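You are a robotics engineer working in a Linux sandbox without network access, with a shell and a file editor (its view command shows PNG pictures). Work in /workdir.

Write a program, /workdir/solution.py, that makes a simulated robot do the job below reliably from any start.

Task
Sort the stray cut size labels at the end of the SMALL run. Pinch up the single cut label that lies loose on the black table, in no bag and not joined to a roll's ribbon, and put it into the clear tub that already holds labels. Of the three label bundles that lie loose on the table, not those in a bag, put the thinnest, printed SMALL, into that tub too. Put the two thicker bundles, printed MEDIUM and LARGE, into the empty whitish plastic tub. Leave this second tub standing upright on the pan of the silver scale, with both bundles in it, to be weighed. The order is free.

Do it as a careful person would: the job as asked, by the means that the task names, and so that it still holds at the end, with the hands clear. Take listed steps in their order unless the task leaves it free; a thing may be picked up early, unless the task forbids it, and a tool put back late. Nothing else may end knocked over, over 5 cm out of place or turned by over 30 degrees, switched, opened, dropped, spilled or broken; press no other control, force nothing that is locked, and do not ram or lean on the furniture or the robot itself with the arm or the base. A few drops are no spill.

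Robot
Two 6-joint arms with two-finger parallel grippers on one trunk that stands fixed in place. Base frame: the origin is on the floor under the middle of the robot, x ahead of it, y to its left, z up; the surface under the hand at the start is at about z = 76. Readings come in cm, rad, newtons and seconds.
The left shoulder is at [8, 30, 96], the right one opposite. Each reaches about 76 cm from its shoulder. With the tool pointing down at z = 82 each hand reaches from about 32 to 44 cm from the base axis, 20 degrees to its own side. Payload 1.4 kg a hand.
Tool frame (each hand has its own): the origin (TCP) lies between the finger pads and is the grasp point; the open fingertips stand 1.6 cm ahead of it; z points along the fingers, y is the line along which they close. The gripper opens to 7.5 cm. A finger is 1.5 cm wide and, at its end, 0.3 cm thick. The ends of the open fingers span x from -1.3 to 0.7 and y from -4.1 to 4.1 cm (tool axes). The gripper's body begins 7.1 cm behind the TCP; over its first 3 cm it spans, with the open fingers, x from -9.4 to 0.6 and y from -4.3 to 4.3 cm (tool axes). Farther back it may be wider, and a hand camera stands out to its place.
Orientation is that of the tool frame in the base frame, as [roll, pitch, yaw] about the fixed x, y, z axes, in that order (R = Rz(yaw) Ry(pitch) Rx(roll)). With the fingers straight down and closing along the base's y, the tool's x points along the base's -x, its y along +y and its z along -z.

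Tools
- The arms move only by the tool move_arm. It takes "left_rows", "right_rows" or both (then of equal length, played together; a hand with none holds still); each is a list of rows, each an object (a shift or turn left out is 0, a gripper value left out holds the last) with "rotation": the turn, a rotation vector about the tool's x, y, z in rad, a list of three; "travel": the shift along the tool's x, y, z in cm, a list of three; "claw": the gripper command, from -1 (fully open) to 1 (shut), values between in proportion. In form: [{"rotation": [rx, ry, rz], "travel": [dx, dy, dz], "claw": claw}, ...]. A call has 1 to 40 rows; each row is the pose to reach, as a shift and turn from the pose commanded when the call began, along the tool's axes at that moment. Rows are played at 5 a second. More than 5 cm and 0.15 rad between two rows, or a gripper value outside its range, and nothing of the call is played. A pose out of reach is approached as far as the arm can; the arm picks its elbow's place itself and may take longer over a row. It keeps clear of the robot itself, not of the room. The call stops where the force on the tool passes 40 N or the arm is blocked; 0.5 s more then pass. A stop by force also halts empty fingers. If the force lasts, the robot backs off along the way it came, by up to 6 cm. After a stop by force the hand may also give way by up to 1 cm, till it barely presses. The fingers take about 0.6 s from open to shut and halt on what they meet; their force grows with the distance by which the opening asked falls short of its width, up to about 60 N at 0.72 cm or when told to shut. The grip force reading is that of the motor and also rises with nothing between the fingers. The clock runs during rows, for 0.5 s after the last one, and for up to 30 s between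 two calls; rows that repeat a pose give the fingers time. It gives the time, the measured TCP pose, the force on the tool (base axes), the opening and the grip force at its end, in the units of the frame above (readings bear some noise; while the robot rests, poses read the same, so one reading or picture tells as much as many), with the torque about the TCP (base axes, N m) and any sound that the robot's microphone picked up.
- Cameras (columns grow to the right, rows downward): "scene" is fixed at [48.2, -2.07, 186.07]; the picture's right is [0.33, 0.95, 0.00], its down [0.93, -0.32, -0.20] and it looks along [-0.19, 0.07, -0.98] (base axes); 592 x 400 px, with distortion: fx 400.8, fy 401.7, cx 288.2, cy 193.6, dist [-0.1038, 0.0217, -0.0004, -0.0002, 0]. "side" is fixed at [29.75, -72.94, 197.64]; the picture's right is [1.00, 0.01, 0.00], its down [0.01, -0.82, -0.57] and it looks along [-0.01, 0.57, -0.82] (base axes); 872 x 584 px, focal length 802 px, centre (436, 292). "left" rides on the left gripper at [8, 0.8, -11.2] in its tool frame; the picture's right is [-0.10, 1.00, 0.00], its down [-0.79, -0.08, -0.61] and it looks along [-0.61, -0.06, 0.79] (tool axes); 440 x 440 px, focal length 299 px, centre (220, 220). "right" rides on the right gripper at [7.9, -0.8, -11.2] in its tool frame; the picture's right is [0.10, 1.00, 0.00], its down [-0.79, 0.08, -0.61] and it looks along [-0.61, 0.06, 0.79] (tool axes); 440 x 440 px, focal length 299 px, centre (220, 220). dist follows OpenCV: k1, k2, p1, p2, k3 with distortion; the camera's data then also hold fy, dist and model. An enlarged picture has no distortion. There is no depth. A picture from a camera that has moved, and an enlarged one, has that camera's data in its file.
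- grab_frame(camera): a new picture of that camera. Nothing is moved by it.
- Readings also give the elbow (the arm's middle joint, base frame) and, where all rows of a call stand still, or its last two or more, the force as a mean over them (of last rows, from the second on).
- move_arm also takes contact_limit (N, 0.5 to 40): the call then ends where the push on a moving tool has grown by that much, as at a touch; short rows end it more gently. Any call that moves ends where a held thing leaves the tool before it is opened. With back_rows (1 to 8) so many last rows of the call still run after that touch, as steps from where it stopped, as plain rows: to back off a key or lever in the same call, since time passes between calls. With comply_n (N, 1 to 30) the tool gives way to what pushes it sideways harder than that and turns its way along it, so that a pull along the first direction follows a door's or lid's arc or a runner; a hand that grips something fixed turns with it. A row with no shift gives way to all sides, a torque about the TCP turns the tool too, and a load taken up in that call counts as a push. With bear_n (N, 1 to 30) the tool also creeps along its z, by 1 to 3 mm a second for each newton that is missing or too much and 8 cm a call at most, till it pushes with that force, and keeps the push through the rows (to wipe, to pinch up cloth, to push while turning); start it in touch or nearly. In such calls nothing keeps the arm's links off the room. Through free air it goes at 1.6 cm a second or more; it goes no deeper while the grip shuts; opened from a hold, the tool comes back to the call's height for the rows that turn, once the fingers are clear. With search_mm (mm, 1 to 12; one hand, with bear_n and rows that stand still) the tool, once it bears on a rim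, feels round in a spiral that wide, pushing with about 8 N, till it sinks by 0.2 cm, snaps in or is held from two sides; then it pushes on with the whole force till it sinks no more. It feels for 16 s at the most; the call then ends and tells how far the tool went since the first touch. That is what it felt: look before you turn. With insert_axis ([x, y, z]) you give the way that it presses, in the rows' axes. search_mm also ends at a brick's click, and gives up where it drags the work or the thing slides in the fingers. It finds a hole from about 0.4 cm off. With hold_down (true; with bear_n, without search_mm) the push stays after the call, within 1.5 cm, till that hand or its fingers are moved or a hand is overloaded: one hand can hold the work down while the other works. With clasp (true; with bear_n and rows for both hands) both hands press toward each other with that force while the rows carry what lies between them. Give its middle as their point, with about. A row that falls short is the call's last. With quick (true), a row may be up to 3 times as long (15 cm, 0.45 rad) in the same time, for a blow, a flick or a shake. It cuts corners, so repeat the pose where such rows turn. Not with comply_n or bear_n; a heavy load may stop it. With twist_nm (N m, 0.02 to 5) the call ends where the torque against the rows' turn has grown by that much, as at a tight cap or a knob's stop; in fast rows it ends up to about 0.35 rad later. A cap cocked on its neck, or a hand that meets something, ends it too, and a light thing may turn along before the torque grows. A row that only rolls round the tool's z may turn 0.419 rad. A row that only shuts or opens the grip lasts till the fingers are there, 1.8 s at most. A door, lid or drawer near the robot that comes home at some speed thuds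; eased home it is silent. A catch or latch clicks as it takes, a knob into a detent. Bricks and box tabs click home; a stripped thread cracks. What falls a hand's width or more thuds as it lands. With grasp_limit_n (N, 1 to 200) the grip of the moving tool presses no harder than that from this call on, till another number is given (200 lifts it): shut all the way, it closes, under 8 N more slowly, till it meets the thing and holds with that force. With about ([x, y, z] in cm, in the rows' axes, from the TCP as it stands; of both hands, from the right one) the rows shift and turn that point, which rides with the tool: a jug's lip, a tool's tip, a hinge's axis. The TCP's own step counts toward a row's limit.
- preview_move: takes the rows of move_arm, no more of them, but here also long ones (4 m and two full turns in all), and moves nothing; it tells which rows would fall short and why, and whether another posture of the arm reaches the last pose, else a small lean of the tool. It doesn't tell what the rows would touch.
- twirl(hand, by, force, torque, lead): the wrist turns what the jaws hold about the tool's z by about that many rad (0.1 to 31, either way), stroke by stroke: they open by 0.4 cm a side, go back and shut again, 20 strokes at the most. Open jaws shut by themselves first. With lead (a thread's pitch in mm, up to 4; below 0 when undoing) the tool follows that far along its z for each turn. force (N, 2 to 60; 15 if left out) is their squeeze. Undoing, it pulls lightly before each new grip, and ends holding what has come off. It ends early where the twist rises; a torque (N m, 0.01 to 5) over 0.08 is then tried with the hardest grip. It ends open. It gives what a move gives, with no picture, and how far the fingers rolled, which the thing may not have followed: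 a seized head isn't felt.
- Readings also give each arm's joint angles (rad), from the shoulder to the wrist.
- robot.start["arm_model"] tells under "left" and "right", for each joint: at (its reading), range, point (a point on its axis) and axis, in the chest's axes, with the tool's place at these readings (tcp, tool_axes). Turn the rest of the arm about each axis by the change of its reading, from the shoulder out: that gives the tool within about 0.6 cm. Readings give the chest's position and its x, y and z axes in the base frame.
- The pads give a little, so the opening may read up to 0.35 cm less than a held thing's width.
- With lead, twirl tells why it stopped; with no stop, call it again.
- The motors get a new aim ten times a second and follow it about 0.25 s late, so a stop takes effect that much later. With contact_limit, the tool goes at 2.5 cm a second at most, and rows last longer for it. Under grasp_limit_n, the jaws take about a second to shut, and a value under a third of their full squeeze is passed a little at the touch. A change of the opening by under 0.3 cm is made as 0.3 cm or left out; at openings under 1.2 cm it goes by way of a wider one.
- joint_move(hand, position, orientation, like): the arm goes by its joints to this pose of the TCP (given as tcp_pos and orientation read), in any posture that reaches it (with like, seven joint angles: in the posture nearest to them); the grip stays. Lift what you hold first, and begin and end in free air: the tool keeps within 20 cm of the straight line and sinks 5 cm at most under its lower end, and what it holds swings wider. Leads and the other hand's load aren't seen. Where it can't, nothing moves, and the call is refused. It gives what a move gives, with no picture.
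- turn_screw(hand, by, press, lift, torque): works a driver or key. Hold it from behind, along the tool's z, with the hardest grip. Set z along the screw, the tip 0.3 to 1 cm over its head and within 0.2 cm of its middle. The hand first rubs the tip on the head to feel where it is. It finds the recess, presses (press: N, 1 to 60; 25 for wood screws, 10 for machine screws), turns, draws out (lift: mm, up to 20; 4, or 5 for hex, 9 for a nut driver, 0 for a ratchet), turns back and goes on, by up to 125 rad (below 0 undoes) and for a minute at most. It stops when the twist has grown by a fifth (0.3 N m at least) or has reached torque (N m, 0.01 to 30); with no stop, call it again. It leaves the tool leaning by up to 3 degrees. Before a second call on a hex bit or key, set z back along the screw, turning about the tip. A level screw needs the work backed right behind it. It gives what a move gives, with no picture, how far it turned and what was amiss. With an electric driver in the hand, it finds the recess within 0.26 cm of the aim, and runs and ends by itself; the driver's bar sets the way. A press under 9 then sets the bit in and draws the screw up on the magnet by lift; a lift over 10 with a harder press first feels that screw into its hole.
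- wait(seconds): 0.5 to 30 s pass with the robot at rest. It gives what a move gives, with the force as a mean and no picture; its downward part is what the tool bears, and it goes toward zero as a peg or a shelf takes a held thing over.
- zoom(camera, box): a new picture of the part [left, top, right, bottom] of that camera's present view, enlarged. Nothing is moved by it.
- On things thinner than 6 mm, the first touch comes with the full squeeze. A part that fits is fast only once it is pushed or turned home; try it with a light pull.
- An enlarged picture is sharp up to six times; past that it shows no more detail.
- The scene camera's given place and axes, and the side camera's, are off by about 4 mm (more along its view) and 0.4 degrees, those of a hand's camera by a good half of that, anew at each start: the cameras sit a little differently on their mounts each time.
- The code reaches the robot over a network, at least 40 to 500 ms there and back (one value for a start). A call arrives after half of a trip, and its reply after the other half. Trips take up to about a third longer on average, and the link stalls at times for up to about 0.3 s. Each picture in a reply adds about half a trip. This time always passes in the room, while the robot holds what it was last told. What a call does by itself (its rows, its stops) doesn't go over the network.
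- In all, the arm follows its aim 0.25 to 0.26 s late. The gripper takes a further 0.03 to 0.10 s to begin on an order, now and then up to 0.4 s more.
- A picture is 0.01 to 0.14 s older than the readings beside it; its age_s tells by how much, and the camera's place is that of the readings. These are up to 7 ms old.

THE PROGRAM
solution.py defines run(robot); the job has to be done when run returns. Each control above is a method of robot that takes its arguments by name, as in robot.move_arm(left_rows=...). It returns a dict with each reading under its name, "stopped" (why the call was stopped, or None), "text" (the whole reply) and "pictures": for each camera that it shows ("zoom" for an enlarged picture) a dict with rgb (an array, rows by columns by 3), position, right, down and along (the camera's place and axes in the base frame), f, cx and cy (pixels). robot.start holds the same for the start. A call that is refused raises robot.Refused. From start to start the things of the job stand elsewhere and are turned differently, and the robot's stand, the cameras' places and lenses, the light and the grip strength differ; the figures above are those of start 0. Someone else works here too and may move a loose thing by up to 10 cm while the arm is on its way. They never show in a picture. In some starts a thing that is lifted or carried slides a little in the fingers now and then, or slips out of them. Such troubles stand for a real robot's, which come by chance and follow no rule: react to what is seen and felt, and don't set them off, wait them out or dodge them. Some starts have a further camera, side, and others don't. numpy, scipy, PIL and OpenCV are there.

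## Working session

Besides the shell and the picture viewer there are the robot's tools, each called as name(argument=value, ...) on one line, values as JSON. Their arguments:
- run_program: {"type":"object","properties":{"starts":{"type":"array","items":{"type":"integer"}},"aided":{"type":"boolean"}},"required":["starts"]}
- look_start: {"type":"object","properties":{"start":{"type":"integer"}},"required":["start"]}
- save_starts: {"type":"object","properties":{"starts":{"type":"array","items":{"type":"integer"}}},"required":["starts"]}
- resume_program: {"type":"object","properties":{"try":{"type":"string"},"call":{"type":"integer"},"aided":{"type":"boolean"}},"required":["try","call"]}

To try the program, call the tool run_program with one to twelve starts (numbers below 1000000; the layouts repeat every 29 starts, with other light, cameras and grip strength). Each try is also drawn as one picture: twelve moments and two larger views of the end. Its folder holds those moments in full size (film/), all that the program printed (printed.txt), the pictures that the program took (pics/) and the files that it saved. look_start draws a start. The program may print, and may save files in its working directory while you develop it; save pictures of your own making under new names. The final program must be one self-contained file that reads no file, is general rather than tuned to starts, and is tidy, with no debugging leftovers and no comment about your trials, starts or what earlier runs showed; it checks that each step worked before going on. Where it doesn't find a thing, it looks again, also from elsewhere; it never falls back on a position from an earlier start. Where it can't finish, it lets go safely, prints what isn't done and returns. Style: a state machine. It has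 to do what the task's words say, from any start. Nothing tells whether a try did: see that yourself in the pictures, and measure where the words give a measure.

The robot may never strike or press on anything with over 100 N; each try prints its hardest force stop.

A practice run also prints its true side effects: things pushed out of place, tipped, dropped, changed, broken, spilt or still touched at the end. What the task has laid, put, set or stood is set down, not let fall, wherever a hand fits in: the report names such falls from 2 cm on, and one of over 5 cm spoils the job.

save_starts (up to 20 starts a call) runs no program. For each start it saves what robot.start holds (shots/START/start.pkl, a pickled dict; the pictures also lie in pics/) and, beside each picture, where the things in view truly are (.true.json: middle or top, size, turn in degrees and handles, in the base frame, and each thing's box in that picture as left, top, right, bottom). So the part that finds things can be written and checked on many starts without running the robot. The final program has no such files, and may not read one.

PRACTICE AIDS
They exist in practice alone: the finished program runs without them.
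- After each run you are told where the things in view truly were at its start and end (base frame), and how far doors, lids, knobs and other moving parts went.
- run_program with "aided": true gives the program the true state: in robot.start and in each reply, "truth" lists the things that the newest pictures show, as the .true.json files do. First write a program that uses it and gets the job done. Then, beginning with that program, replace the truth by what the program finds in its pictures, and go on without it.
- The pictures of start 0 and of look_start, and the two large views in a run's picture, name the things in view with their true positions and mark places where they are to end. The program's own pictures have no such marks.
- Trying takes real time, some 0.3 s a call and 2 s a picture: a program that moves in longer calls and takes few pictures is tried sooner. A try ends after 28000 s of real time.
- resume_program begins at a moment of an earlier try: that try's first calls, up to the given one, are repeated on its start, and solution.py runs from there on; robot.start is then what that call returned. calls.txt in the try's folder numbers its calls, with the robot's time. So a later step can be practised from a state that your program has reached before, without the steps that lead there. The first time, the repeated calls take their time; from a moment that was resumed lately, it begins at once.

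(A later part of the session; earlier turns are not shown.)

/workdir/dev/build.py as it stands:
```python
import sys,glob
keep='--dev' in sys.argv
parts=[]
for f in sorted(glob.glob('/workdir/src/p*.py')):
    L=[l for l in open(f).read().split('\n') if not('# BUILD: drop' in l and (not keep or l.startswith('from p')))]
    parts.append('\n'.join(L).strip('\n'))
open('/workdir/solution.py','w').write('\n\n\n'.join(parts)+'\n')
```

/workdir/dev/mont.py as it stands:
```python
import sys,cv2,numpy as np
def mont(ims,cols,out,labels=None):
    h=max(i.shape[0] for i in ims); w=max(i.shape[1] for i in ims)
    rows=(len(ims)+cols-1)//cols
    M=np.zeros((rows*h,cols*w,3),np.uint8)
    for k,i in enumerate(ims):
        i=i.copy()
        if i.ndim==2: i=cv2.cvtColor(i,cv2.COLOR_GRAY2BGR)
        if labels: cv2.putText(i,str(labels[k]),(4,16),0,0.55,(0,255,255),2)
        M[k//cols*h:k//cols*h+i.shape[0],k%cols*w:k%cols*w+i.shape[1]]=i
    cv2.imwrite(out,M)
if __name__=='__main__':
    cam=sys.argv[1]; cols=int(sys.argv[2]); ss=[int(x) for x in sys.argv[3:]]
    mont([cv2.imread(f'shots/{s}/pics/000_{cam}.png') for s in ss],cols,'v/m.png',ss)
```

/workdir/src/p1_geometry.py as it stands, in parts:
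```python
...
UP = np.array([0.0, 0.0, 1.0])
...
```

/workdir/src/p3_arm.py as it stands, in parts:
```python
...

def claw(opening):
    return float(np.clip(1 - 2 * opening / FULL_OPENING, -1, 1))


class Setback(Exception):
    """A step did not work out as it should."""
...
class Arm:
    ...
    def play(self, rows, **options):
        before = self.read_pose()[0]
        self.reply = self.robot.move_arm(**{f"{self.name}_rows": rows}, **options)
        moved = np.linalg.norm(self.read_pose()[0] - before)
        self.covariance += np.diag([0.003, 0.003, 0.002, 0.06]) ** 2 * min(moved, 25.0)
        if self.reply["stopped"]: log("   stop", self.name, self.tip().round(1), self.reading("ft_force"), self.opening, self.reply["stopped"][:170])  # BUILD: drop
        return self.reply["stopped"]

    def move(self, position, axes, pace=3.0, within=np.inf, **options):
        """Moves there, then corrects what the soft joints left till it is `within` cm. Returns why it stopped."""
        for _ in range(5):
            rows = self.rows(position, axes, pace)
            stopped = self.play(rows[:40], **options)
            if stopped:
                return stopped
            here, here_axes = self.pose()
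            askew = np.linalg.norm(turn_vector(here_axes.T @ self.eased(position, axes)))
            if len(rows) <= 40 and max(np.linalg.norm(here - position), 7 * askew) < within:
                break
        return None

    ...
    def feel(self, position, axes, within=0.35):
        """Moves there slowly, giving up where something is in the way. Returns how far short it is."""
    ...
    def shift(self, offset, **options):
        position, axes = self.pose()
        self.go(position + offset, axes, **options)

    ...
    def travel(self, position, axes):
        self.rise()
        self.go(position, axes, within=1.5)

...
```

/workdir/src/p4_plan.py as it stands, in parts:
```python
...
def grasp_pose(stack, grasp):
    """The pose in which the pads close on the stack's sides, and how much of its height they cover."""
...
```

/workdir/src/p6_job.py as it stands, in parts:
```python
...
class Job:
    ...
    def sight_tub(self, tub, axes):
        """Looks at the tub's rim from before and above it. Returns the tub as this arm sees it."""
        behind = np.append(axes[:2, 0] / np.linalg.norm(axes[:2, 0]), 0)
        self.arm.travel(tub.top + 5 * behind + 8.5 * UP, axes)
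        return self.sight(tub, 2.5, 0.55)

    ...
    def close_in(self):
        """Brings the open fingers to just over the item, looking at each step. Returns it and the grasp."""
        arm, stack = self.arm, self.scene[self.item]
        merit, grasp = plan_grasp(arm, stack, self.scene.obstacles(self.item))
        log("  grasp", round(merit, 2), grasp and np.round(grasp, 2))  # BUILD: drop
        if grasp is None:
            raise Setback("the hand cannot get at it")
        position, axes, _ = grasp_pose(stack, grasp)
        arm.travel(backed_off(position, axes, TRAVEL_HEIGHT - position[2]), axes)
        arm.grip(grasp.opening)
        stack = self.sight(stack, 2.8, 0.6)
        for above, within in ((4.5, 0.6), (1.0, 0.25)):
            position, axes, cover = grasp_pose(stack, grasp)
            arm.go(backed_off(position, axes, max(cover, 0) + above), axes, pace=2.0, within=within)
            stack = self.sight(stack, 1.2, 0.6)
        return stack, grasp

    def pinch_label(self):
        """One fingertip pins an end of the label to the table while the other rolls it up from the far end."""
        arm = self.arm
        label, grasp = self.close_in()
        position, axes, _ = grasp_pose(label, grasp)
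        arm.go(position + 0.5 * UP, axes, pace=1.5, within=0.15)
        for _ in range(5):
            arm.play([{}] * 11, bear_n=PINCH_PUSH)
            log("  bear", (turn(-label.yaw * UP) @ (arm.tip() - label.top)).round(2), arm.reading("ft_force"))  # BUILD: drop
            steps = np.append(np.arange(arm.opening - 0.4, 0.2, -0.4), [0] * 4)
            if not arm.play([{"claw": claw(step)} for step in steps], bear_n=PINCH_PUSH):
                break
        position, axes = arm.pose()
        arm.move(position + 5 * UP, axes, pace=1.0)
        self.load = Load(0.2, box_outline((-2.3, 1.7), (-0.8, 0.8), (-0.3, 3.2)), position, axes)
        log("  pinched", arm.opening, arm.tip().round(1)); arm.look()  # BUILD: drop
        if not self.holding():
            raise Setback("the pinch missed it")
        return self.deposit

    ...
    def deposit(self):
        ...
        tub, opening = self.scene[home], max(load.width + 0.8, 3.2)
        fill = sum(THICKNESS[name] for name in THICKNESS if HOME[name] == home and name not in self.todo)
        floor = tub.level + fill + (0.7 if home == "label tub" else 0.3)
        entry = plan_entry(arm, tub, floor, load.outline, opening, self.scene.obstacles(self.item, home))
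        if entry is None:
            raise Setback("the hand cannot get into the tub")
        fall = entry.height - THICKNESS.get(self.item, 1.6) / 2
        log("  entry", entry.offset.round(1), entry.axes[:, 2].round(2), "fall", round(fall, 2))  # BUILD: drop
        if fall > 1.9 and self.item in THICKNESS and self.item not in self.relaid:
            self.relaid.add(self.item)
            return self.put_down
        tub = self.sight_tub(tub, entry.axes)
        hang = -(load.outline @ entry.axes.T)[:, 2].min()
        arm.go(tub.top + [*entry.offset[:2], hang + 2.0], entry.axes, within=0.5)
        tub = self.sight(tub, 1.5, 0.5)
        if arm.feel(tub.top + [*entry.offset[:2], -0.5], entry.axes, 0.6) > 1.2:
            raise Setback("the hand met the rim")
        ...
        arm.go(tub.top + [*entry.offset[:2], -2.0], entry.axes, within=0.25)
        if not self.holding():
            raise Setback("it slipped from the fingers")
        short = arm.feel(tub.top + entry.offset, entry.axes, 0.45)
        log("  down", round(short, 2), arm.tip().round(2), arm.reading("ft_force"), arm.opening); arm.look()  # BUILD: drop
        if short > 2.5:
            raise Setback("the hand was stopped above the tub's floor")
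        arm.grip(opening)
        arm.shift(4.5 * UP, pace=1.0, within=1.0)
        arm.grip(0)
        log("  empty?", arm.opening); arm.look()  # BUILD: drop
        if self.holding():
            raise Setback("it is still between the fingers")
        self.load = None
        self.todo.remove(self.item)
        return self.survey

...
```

```bash
cd /workdir && awk '$2>147 && $2<166' runs/019_start20/calls.txt; head -3 runs/019_start20/calls.txt; cat > solution.py <<'E'
def run(robot):
    print(robot.start.keys())
    print(robot.start['text'][:600])
    for k in range(3):
        r = robot.move_arm(right_rows=[{"travel":[0,0,0.4*(i+1)]} for i in range(3)], contact_limit=16)
        print(r['stopped'], r['right_tcp_pos'], r['right_orientation'], r['right_ft_force'], r['right_joint angles'], r['text'][:200])
E
```

```text
99 149.9 s move_arm
100 151.6 s move_arm
101 151.7 s grab_frame
102 154.1 s move_arm
103 155.2 s move_arm
104 155.3 s grab_frame
105 156.7 s move_arm
106 157.8 s move_arm
107 157.9 s grab_frame
108 159.7 s move_arm
109 160.8 s move_arm
110 163.5 s move_arm
111 164.8 s move_arm
1 1.6 s move_arm
2 4.7 s move_arm
3 6.4 s move_arm
```

resume_program(try="019_start20", call=109, aided=true)

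```text
start 20: the program ran to its end; ended at 165 s after 3 calls; force stops 0; side effects: none; picture: runs/021_start20/film.png
truly, at the start (base frame, cm): single cut label middle [32.5, -25.0, 76.0], its own corners [[31.4, -21.9, 76.0], [29.2, -24.6, 76.0], [33.6, -28.1, 76.1], [35.8, -25.3, 76.0]], 100% lying open; label tub middle [52.3, -24.2, 81.9], turned -90.0 degrees; bundle of 100 SMALL labels middle [33.8, 6.9, 76.8], turned 161.0 degrees; bundle of 150 MEDIUM labels middle [34.0, 14.0, 77.2], turned -90.0 degrees; spare tub middle [46.2, 27.8, 81.9], turned -174.0 degrees; bundle of 200 LARGE labels middle [31.6, 26.3, 77.6], turned 149.0 degrees; kitchen scale pan top [64.0, 21.8, 77.8], turned 0.0 degrees; fourth label of the ribbon middle [43.1, -30.7, 80.9], its own corners [[41.0, -28.7, 80.1], [40.5, -32.2, 80.1], [45.3, -32.8, 80.3], [45.8, -29.3, 80.3]], 99% lying open; label roll middle [43.1, -30.7, 78.7], turned -97.0 degrees; third label of the ribbon middle [45.2, -31.0, 77.8], its own corners [[45.8, -29.3, 80.3], [45.4, -32.8, 80.3], [43.2, -32.5, 76.0], [43.7, -29.1, 76.0]], 54% lying open; second label of the ribbon middle [40.6, -30.4, 76.0], its own corners [[43.6, -29.1, 76.0], [43.2, -32.5, 76.0], [37.6, -31.8, 76.0], [38.1, -28.4, 76.0]], 100% lying open; end label of the ribbon middle [35.0, -29.7, 76.0], its own corners [[38.0, -28.4, 76.0], [37.6, -31.8, 76.0], [32.0, -31.1, 76.0], [32.4, -27.7, 76.0]], 100% lying open; care label middle [41.2, -38.0, 76.2], its own corners [[44.5, -38.6, 76.0], [43.3, -35.4, 76.1], [38.0, -37.2, 76.1], [39.2, -40.5, 76.2]], 100% lying open; brand label middle [45.1, -36.6, 76.1], its own corners [[48.3, -37.3, 76.1], [47.2, -34.0, 76.1], [41.8, -35.8, 76.2], [43.0, -39.1,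 76.2]], 100% lying open; care label middle [38.1, -39.8, 76.7], its own corners [[35.1, -38.4, 76.6], [35.4, -41.8, 76.6], [41.0, -41.2, 76.4], [40.6, -37.7, 76.3]], 100% lying open; brand label middle [44.2, -38.8, 76.7], its own corners [[43.4, -35.5, 76.3], [41.0, -38.0, 76.4], [44.9, -42.0, 76.8], [47.4, -39.5, 77.0]], 100% lying open
truly, at the end (base frame, cm): single cut label middle [53.2, -24.6, 77.4], its own corners [[54.3, -22.3, 77.1], [51.0, -23.4, 76.9], [52.3, -27.2, 76.6], [55.6, -26.1, 76.8]], 96% lying open; label tub middle [52.9, -24.2, 81.9], turned -87.0 degrees; bundle of 100 SMALL labels middle [33.8, 6.9, 76.8], turned 161.0 degrees; bundle of 150 MEDIUM labels middle [34.0, 14.0, 77.2], turned -90.0 degrees; spare tub middle [46.2, 27.8, 81.9], turned -174.0 degrees; bundle of 200 LARGE labels middle [45.5, 28.0, 78.0], turned -90.0 degrees; kitchen scale pan top [64.0, 21.8, 77.8], turned 0.0 degrees; care label middle [44.6, 1.3, 77.4], its own corners [[47.6, 2.4, 78.2], [45.1, 4.6, 77.3], [41.6, 0.2, 76.7], [44.1, -2.0, 77.5]], 100% lying open; tied label rolls middle [31.7, -6.3, 81.6], turned -90.0 degrees; care label middle [44.9, -0.5, 77.9], its own corners [[44.2, 2.7, 77.5], [41.9, 0.2, 76.8], [45.6, -3.7, 78.4], [47.9, -1.2, 79.0]], 100% lying open; care label middle [46.5, 3.1, 76.9], its own corners [[47.7, 0.2, 78.0], [49.7, 2.8, 76.8], [45.2, 6.1, 76.1], [43.2, 3.4, 77.0]], 100% lying open; care label middle [45.6, 0.4, 78.1], its own corners [[42.7, -1.1, 77.5], [45.5, -2.9, 78.4], [48.5, 1.8, 78.6], [45.7, 3.7, 77.8]], 100% lying open; size label middle [44.4, -2.3, 78.1], its own corners [[41.5, -1.0, 77.1], [42.0, -4.5, 77.6], [47.3, -3.5, 79.0], [46.8, -0.1, 78.6]], 100% lying open; size label middle [46.8, 1.1, 78.2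], its own corners [[43.9, 2.5, 77.4], [44.3, -1.0, 77.8], [49.7, -0.3, 79.0], [49.3, 3.2, 78.7]], 100% lying open; care label middle [47.2, 1.6, 78.0], its own corners [[50.3, 2.8, 78.5], [47.5, 4.9, 77.8], [44.1, 0.5, 77.6], [46.8, -1.6, 78.3]], 100% lying open; care label middle [41.8, -6.3, 76.5], its own corners [[44.6, -4.8, 77.1], [41.6, -3.0, 76.9], [38.9, -7.8, 76.0], [42.0, -9.6, 76.2]], 100% lying open
dict_keys(['stopped', 'text', 'clock', 'left_tcp_pos', 'left_orientation', 'left_ft_force', 'left_torque', 'left_opening', 'left_grip_force', 'left_joint angles', 'left_elbow', 'right_tcp_pos', 'right_orientation', 'right_ft_force', 'right_torque', 'right_opening', 'right_grip_force', 'right_joint angles', 'right_elbow', "right joints allow a turn about the tool's z of", 'chest position', 'chest axes', 'truth', 'pictures', 'arm_model'])
clock: 160.8
left_tcp_pos: [20.09, 53.98, 99.25]
left_orientation: [3.126, 0.199, -2.095]
left_ft_force: [-0.5, -1.9, -0.8]
left_torque: [0.02, -0.08, -0.01]
left_opening: 0.0
left_grip_force: 42.9
left_joint angles: [-1.031, 0.007, 0.0, 1.752, 1.183, 1.59, 0.016]
left_elbow: [7.1, 31.9, 122.43]
right_tcp_pos: [32.67, 6.9, 77.89]
right_orientation: [3.128, 0.021, -1.958]
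right_ft_force: [2.9, 6.3, 8.1]
right_torque: [-0.01, 0.2, 0.08]
right_opening: 6.4
right_grip_force: 0.0
right_joint angles: [0.96, 1.065, 0.0, 1.018, 1.04, 1.552, -0.223]
right_elbow: [20.41, -9.39, 108.8]
right joints allow
None [32.7, 6.86, 77.81] [3.126, 0.021, -1.96] [-1.2, 0.7, 10.8] [0.958, 1.066, 0.0, 1.021, 1.038, 1.552, -0.223] clock: 162.1
left_tcp_pos: [20.09, 53.98, 99.25]
left_orientation: [3.126, 0.199, -2.095]
left_ft_force: [-0.2, -1.5, -1.6]
left_torque: [-0.02, -0.03, 0.07]
left_opening: 0.0
left_grip_force: 42.1
le
None [32.68, 6.87, 77.72] [3.126, 0.021, -1.96] [-4.7, -5.0, 14.7] [0.958, 1.068, 0.0, 1.021, 1.037, 1.552, -0.223] clock: 163.3
left_tcp_pos: [20.09, 53.99, 99.25]
left_orientation: [3.126, 0.199, -2.095]
left_ft_force: [-1.4, -1.4, -0.7]
left_torque: [0.02, -0.03, 0.02]
left_opening: 0.0
left_grip_force: 42.4
lef
None [32.64, 6.91, 77.63] [3.126, 0.019, -1.96] [-6.3, -5.7, 18.9] [0.96, 1.07, 0.0, 1.018, 1.037, 1.552, -0.223] clock: 164.6
left_tcp_pos: [20.09, 53.99, 99.26]
left_orientation: [3.126, 0.199, -2.095]
left_ft_force: [-0.5, -2.4, -1.5]
left_torque: [0.0, -0.05, 0.02]
left_opening: 0.0
left_grip_force: 42.0
left
```

```bash
cd /workdir && ls runs/019_start20/pics | grep png | sed -n 40,62p | tr '\n' ' '; grep -E "bear|gripped|sight Stack" runs/019_start20/log.txt | head -12; python3 - <<'E'
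import sys,glob,cv2
sys.path.insert(0,'dev')
from mont import mont
fs=[f for f in sorted(glob.glob('runs/019_start20/pics/*right.png'))]
print(fs)
E
```

```text
115_scene.png 116_zoom.png 117_zoom.png 118_zoom.png 122_right.png 125_right.png 129_right.png 136_scene.png 137_zoom.png 138_zoom.png 139_zoom.png 141_right.png 145_right.png 147_right.png 149_right.png 156_scene.png 157_zoom.png 158_zoom.png 159_zoom.png 162_left.png 166_left.png 168_left.png 171_left.png   sight Stack [32.28, -24.93, 5.57] n 1 s 1.00 [-1.9  0.9] 0.3 [ 32.2 -24.   94.2]
  sight Stack [32.4, -24.72, 5.57] n 1 s 0.99 [-1.8  0.8] 0.42 [ 31.7 -24.3  81.1]
  sight Stack [32.34, -24.59, 5.57] n 1 s 0.99 [-1.6  0.7] 0.44 [ 31.7 -24.2  77. ]
  bear [-0.69 -0.01  0.18] [-5.4, 0.6, 17.0]
  bear [-0.39  0.18  0.19] [-3.3, 0.1, 18.7]
  bear [-0.35  0.17  0.2 ] [-4.9, -0.8, 17.5]
  bear [-0.11  0.21  0.19] [-2.7, -0.4, 17.4]
  bear [0.45 0.25 0.16] [-4.3, -1.5, 16.2]
  sight Stack [31.81, 25.06, 4.1] n 2 s 1.00 [-2.6  1. ] -0.18 [33.3 29.1 94.5]
  sight Stack [31.89, 25.13, 4.1] n 1 s 1.00 [-2.4  1.4] -0.1 [32.3 25.9 84.1]
  sight Stack [31.92, 25.26, 4.1] n 1 s 0.94 [-2.3  1.5] -0.07 [31.9 25.3 80.2]
  gripped 3.42 [31.84 25.05 77.17]
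['runs/019_start20/pics/000_right.png', 'runs/019_start20/pics/017_right.png', 'runs/019_start20/pics/021_right.png', 'runs/019_start20/pics/023_right.png', 'runs/019_start20/pics/028_right.png', 'runs/019_start20/pics/046_right.png', 'runs/019_start20/pics/050_right.png', 'runs/019_start20/pics/052_right.png', 'runs/019_start20/pics/056_right.png', 'runs/019_start20/pics/062_right.png', 'runs/019_start20/pics/068_right.png', 'runs/019_start20/pics/122_right.png', 'runs/019_start20/pics/125_right.png', 'runs/019_start20/pics/129_right.png', 'runs/019_start20/pics/141_right.png', 'runs/019_start20/pics/145_right.png', 'runs/019_start20/pics/147_right.png', 'runs/019_start20/pics/149_right.png', 'runs/019_start20/pics/229_right.png', 'runs/019_start20/pics/232_right.png', 'runs/019_start20/pics/234_right.png', 'runs/019_start20/pics/237_right.png', 'runs/019_start20/pics/247_right.png', 'runs/019_start20/pics/250_right.png', 'runs/019_start20/pics/252_right.png', 'runs/019_start20/pics/256_right.png', 'runs/019_start20/pics/266_right.png', 'runs/019_start20/pics/269_right.png', 'runs/019_start20/pics/271_right.png', 'runs/019_start20/pics/273_right.png', 'runs/019_start20/pics/284_right.png', 'runs/019_start20/pics/287_right.png', 'runs/019_start20/pics/289_right.png', 'runs/019_start20/pics/291_right.png']
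```

```bash
cd /workdir && grep -E "stop right|pinched" runs/019_start20/log.txt | cut -c1-120 | head -8; python3 - <<'E'
import sys,glob,cv2
sys.path.insert(0,'dev')
from mont import mont
mont([cv2.imread(f'runs/019_start20/pics/{k}_right.png') for k in ('125','129','046')],3,'v/m.png')
E
```

```text
   stop right [ 31.8 -24.4  76.5] [0.1, 0.3, 1.1] 3.86 stopped in row 3 (right hand): the held thing left the tool; the 
   stop right [ 31.9 -24.3  76.5] [1.2, -0.1, 0.7] 3.12 stopped in row 2 (right hand): the held thing left the tool; the
   stop right [ 32.2 -24.4  76.5] [0.2, 1.0, 1.2] 2.79 stopped in row 1 (right hand): the held thing left the tool; the 
   stop right [ 32.5 -24.8  76.5] [0.5, -0.3, 1.5] 1.16 stopped in row 4 (right hand): the held thing left the tool; the
  pinched 0.15 [ 32.4 -25.   78.6]
```

View /workdir/v/m.png

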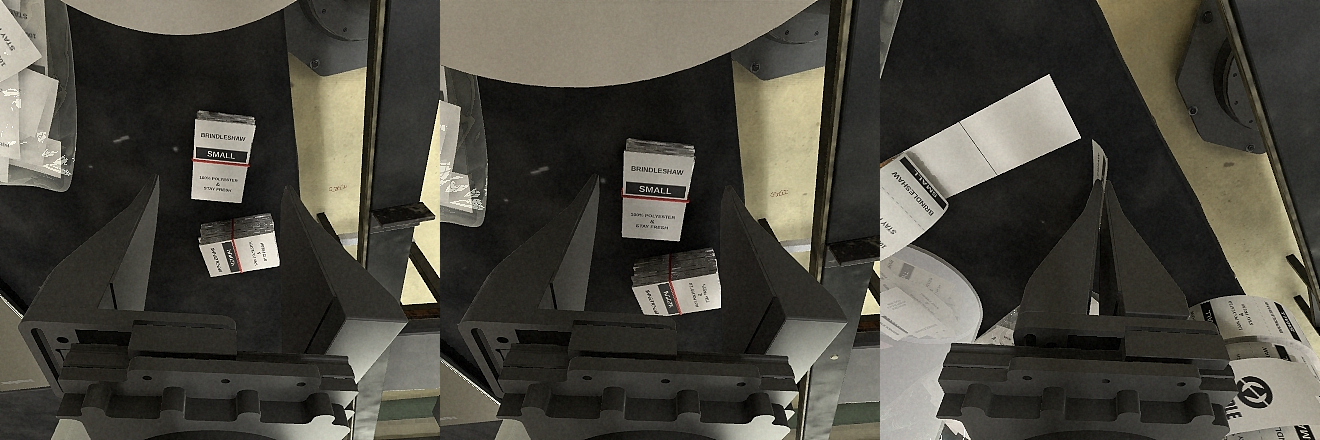

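```bash
cd /workdir && python3 - <<'E'
def sub(p,a,b,n=1):
    s=open(p).read(); assert a in s,(p,a); open(p,'w').write(s.replace(a,b,n))
p='src/p6_job.py'
sub(p,'''        position, axes, _ = grasp_pose(stack, grasp)
        if arm.feel(position, axes) > 0.8:
            raise Setback("the fingers met something")''','''        position, axes, cover = grasp_pose(stack, grasp)
        if arm.feel(position, axes) > max(cover - 0.4, 0.8):
            raise Setback("the fingers met something")''')
sub(p,'''        for _ in range(5):
            arm.play([{}] * 11''','''        for stride in np.linspace(0.4, 1.2, 8):
            arm.play([{}] * 11''')
sub(p,"np.arange(arm.opening - 0.4, 0.2, -0.4)","np.arange(arm.opening - stride, 0.2, -stride)")
sub(p,"if fall > 1.9 and","if fall > 2.5 and")
sub(p,"        arm.shift(4.5 * UP, pace=1.0, within=1.0)\n","        arm.shift(4.5 * UP + 0.8 * behind(entry.axes), pace=1.0, within=1.0)\n")
sub(p,'''        behind = np.append(axes[:2, 0] / np.linalg.norm(axes[:2, 0]), 0)
        self.arm.travel(tub.top + 5 * behind + 8.5 * UP, axes)''','''        self.arm.travel(tub.top + 5 * behind(axes) + 8.5 * UP, axes)''')
sub('src/p3_arm.py',"def claw(",'''def behind(axes):
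    """The level direction from the fingers toward the hand's camera."""
    return np.append(axes[:2, 0] / np.linalg.norm(axes[:2, 0]), 0)


def claw(''')
E
python3 dev/build.py --dev
```

```text
(no output)
```

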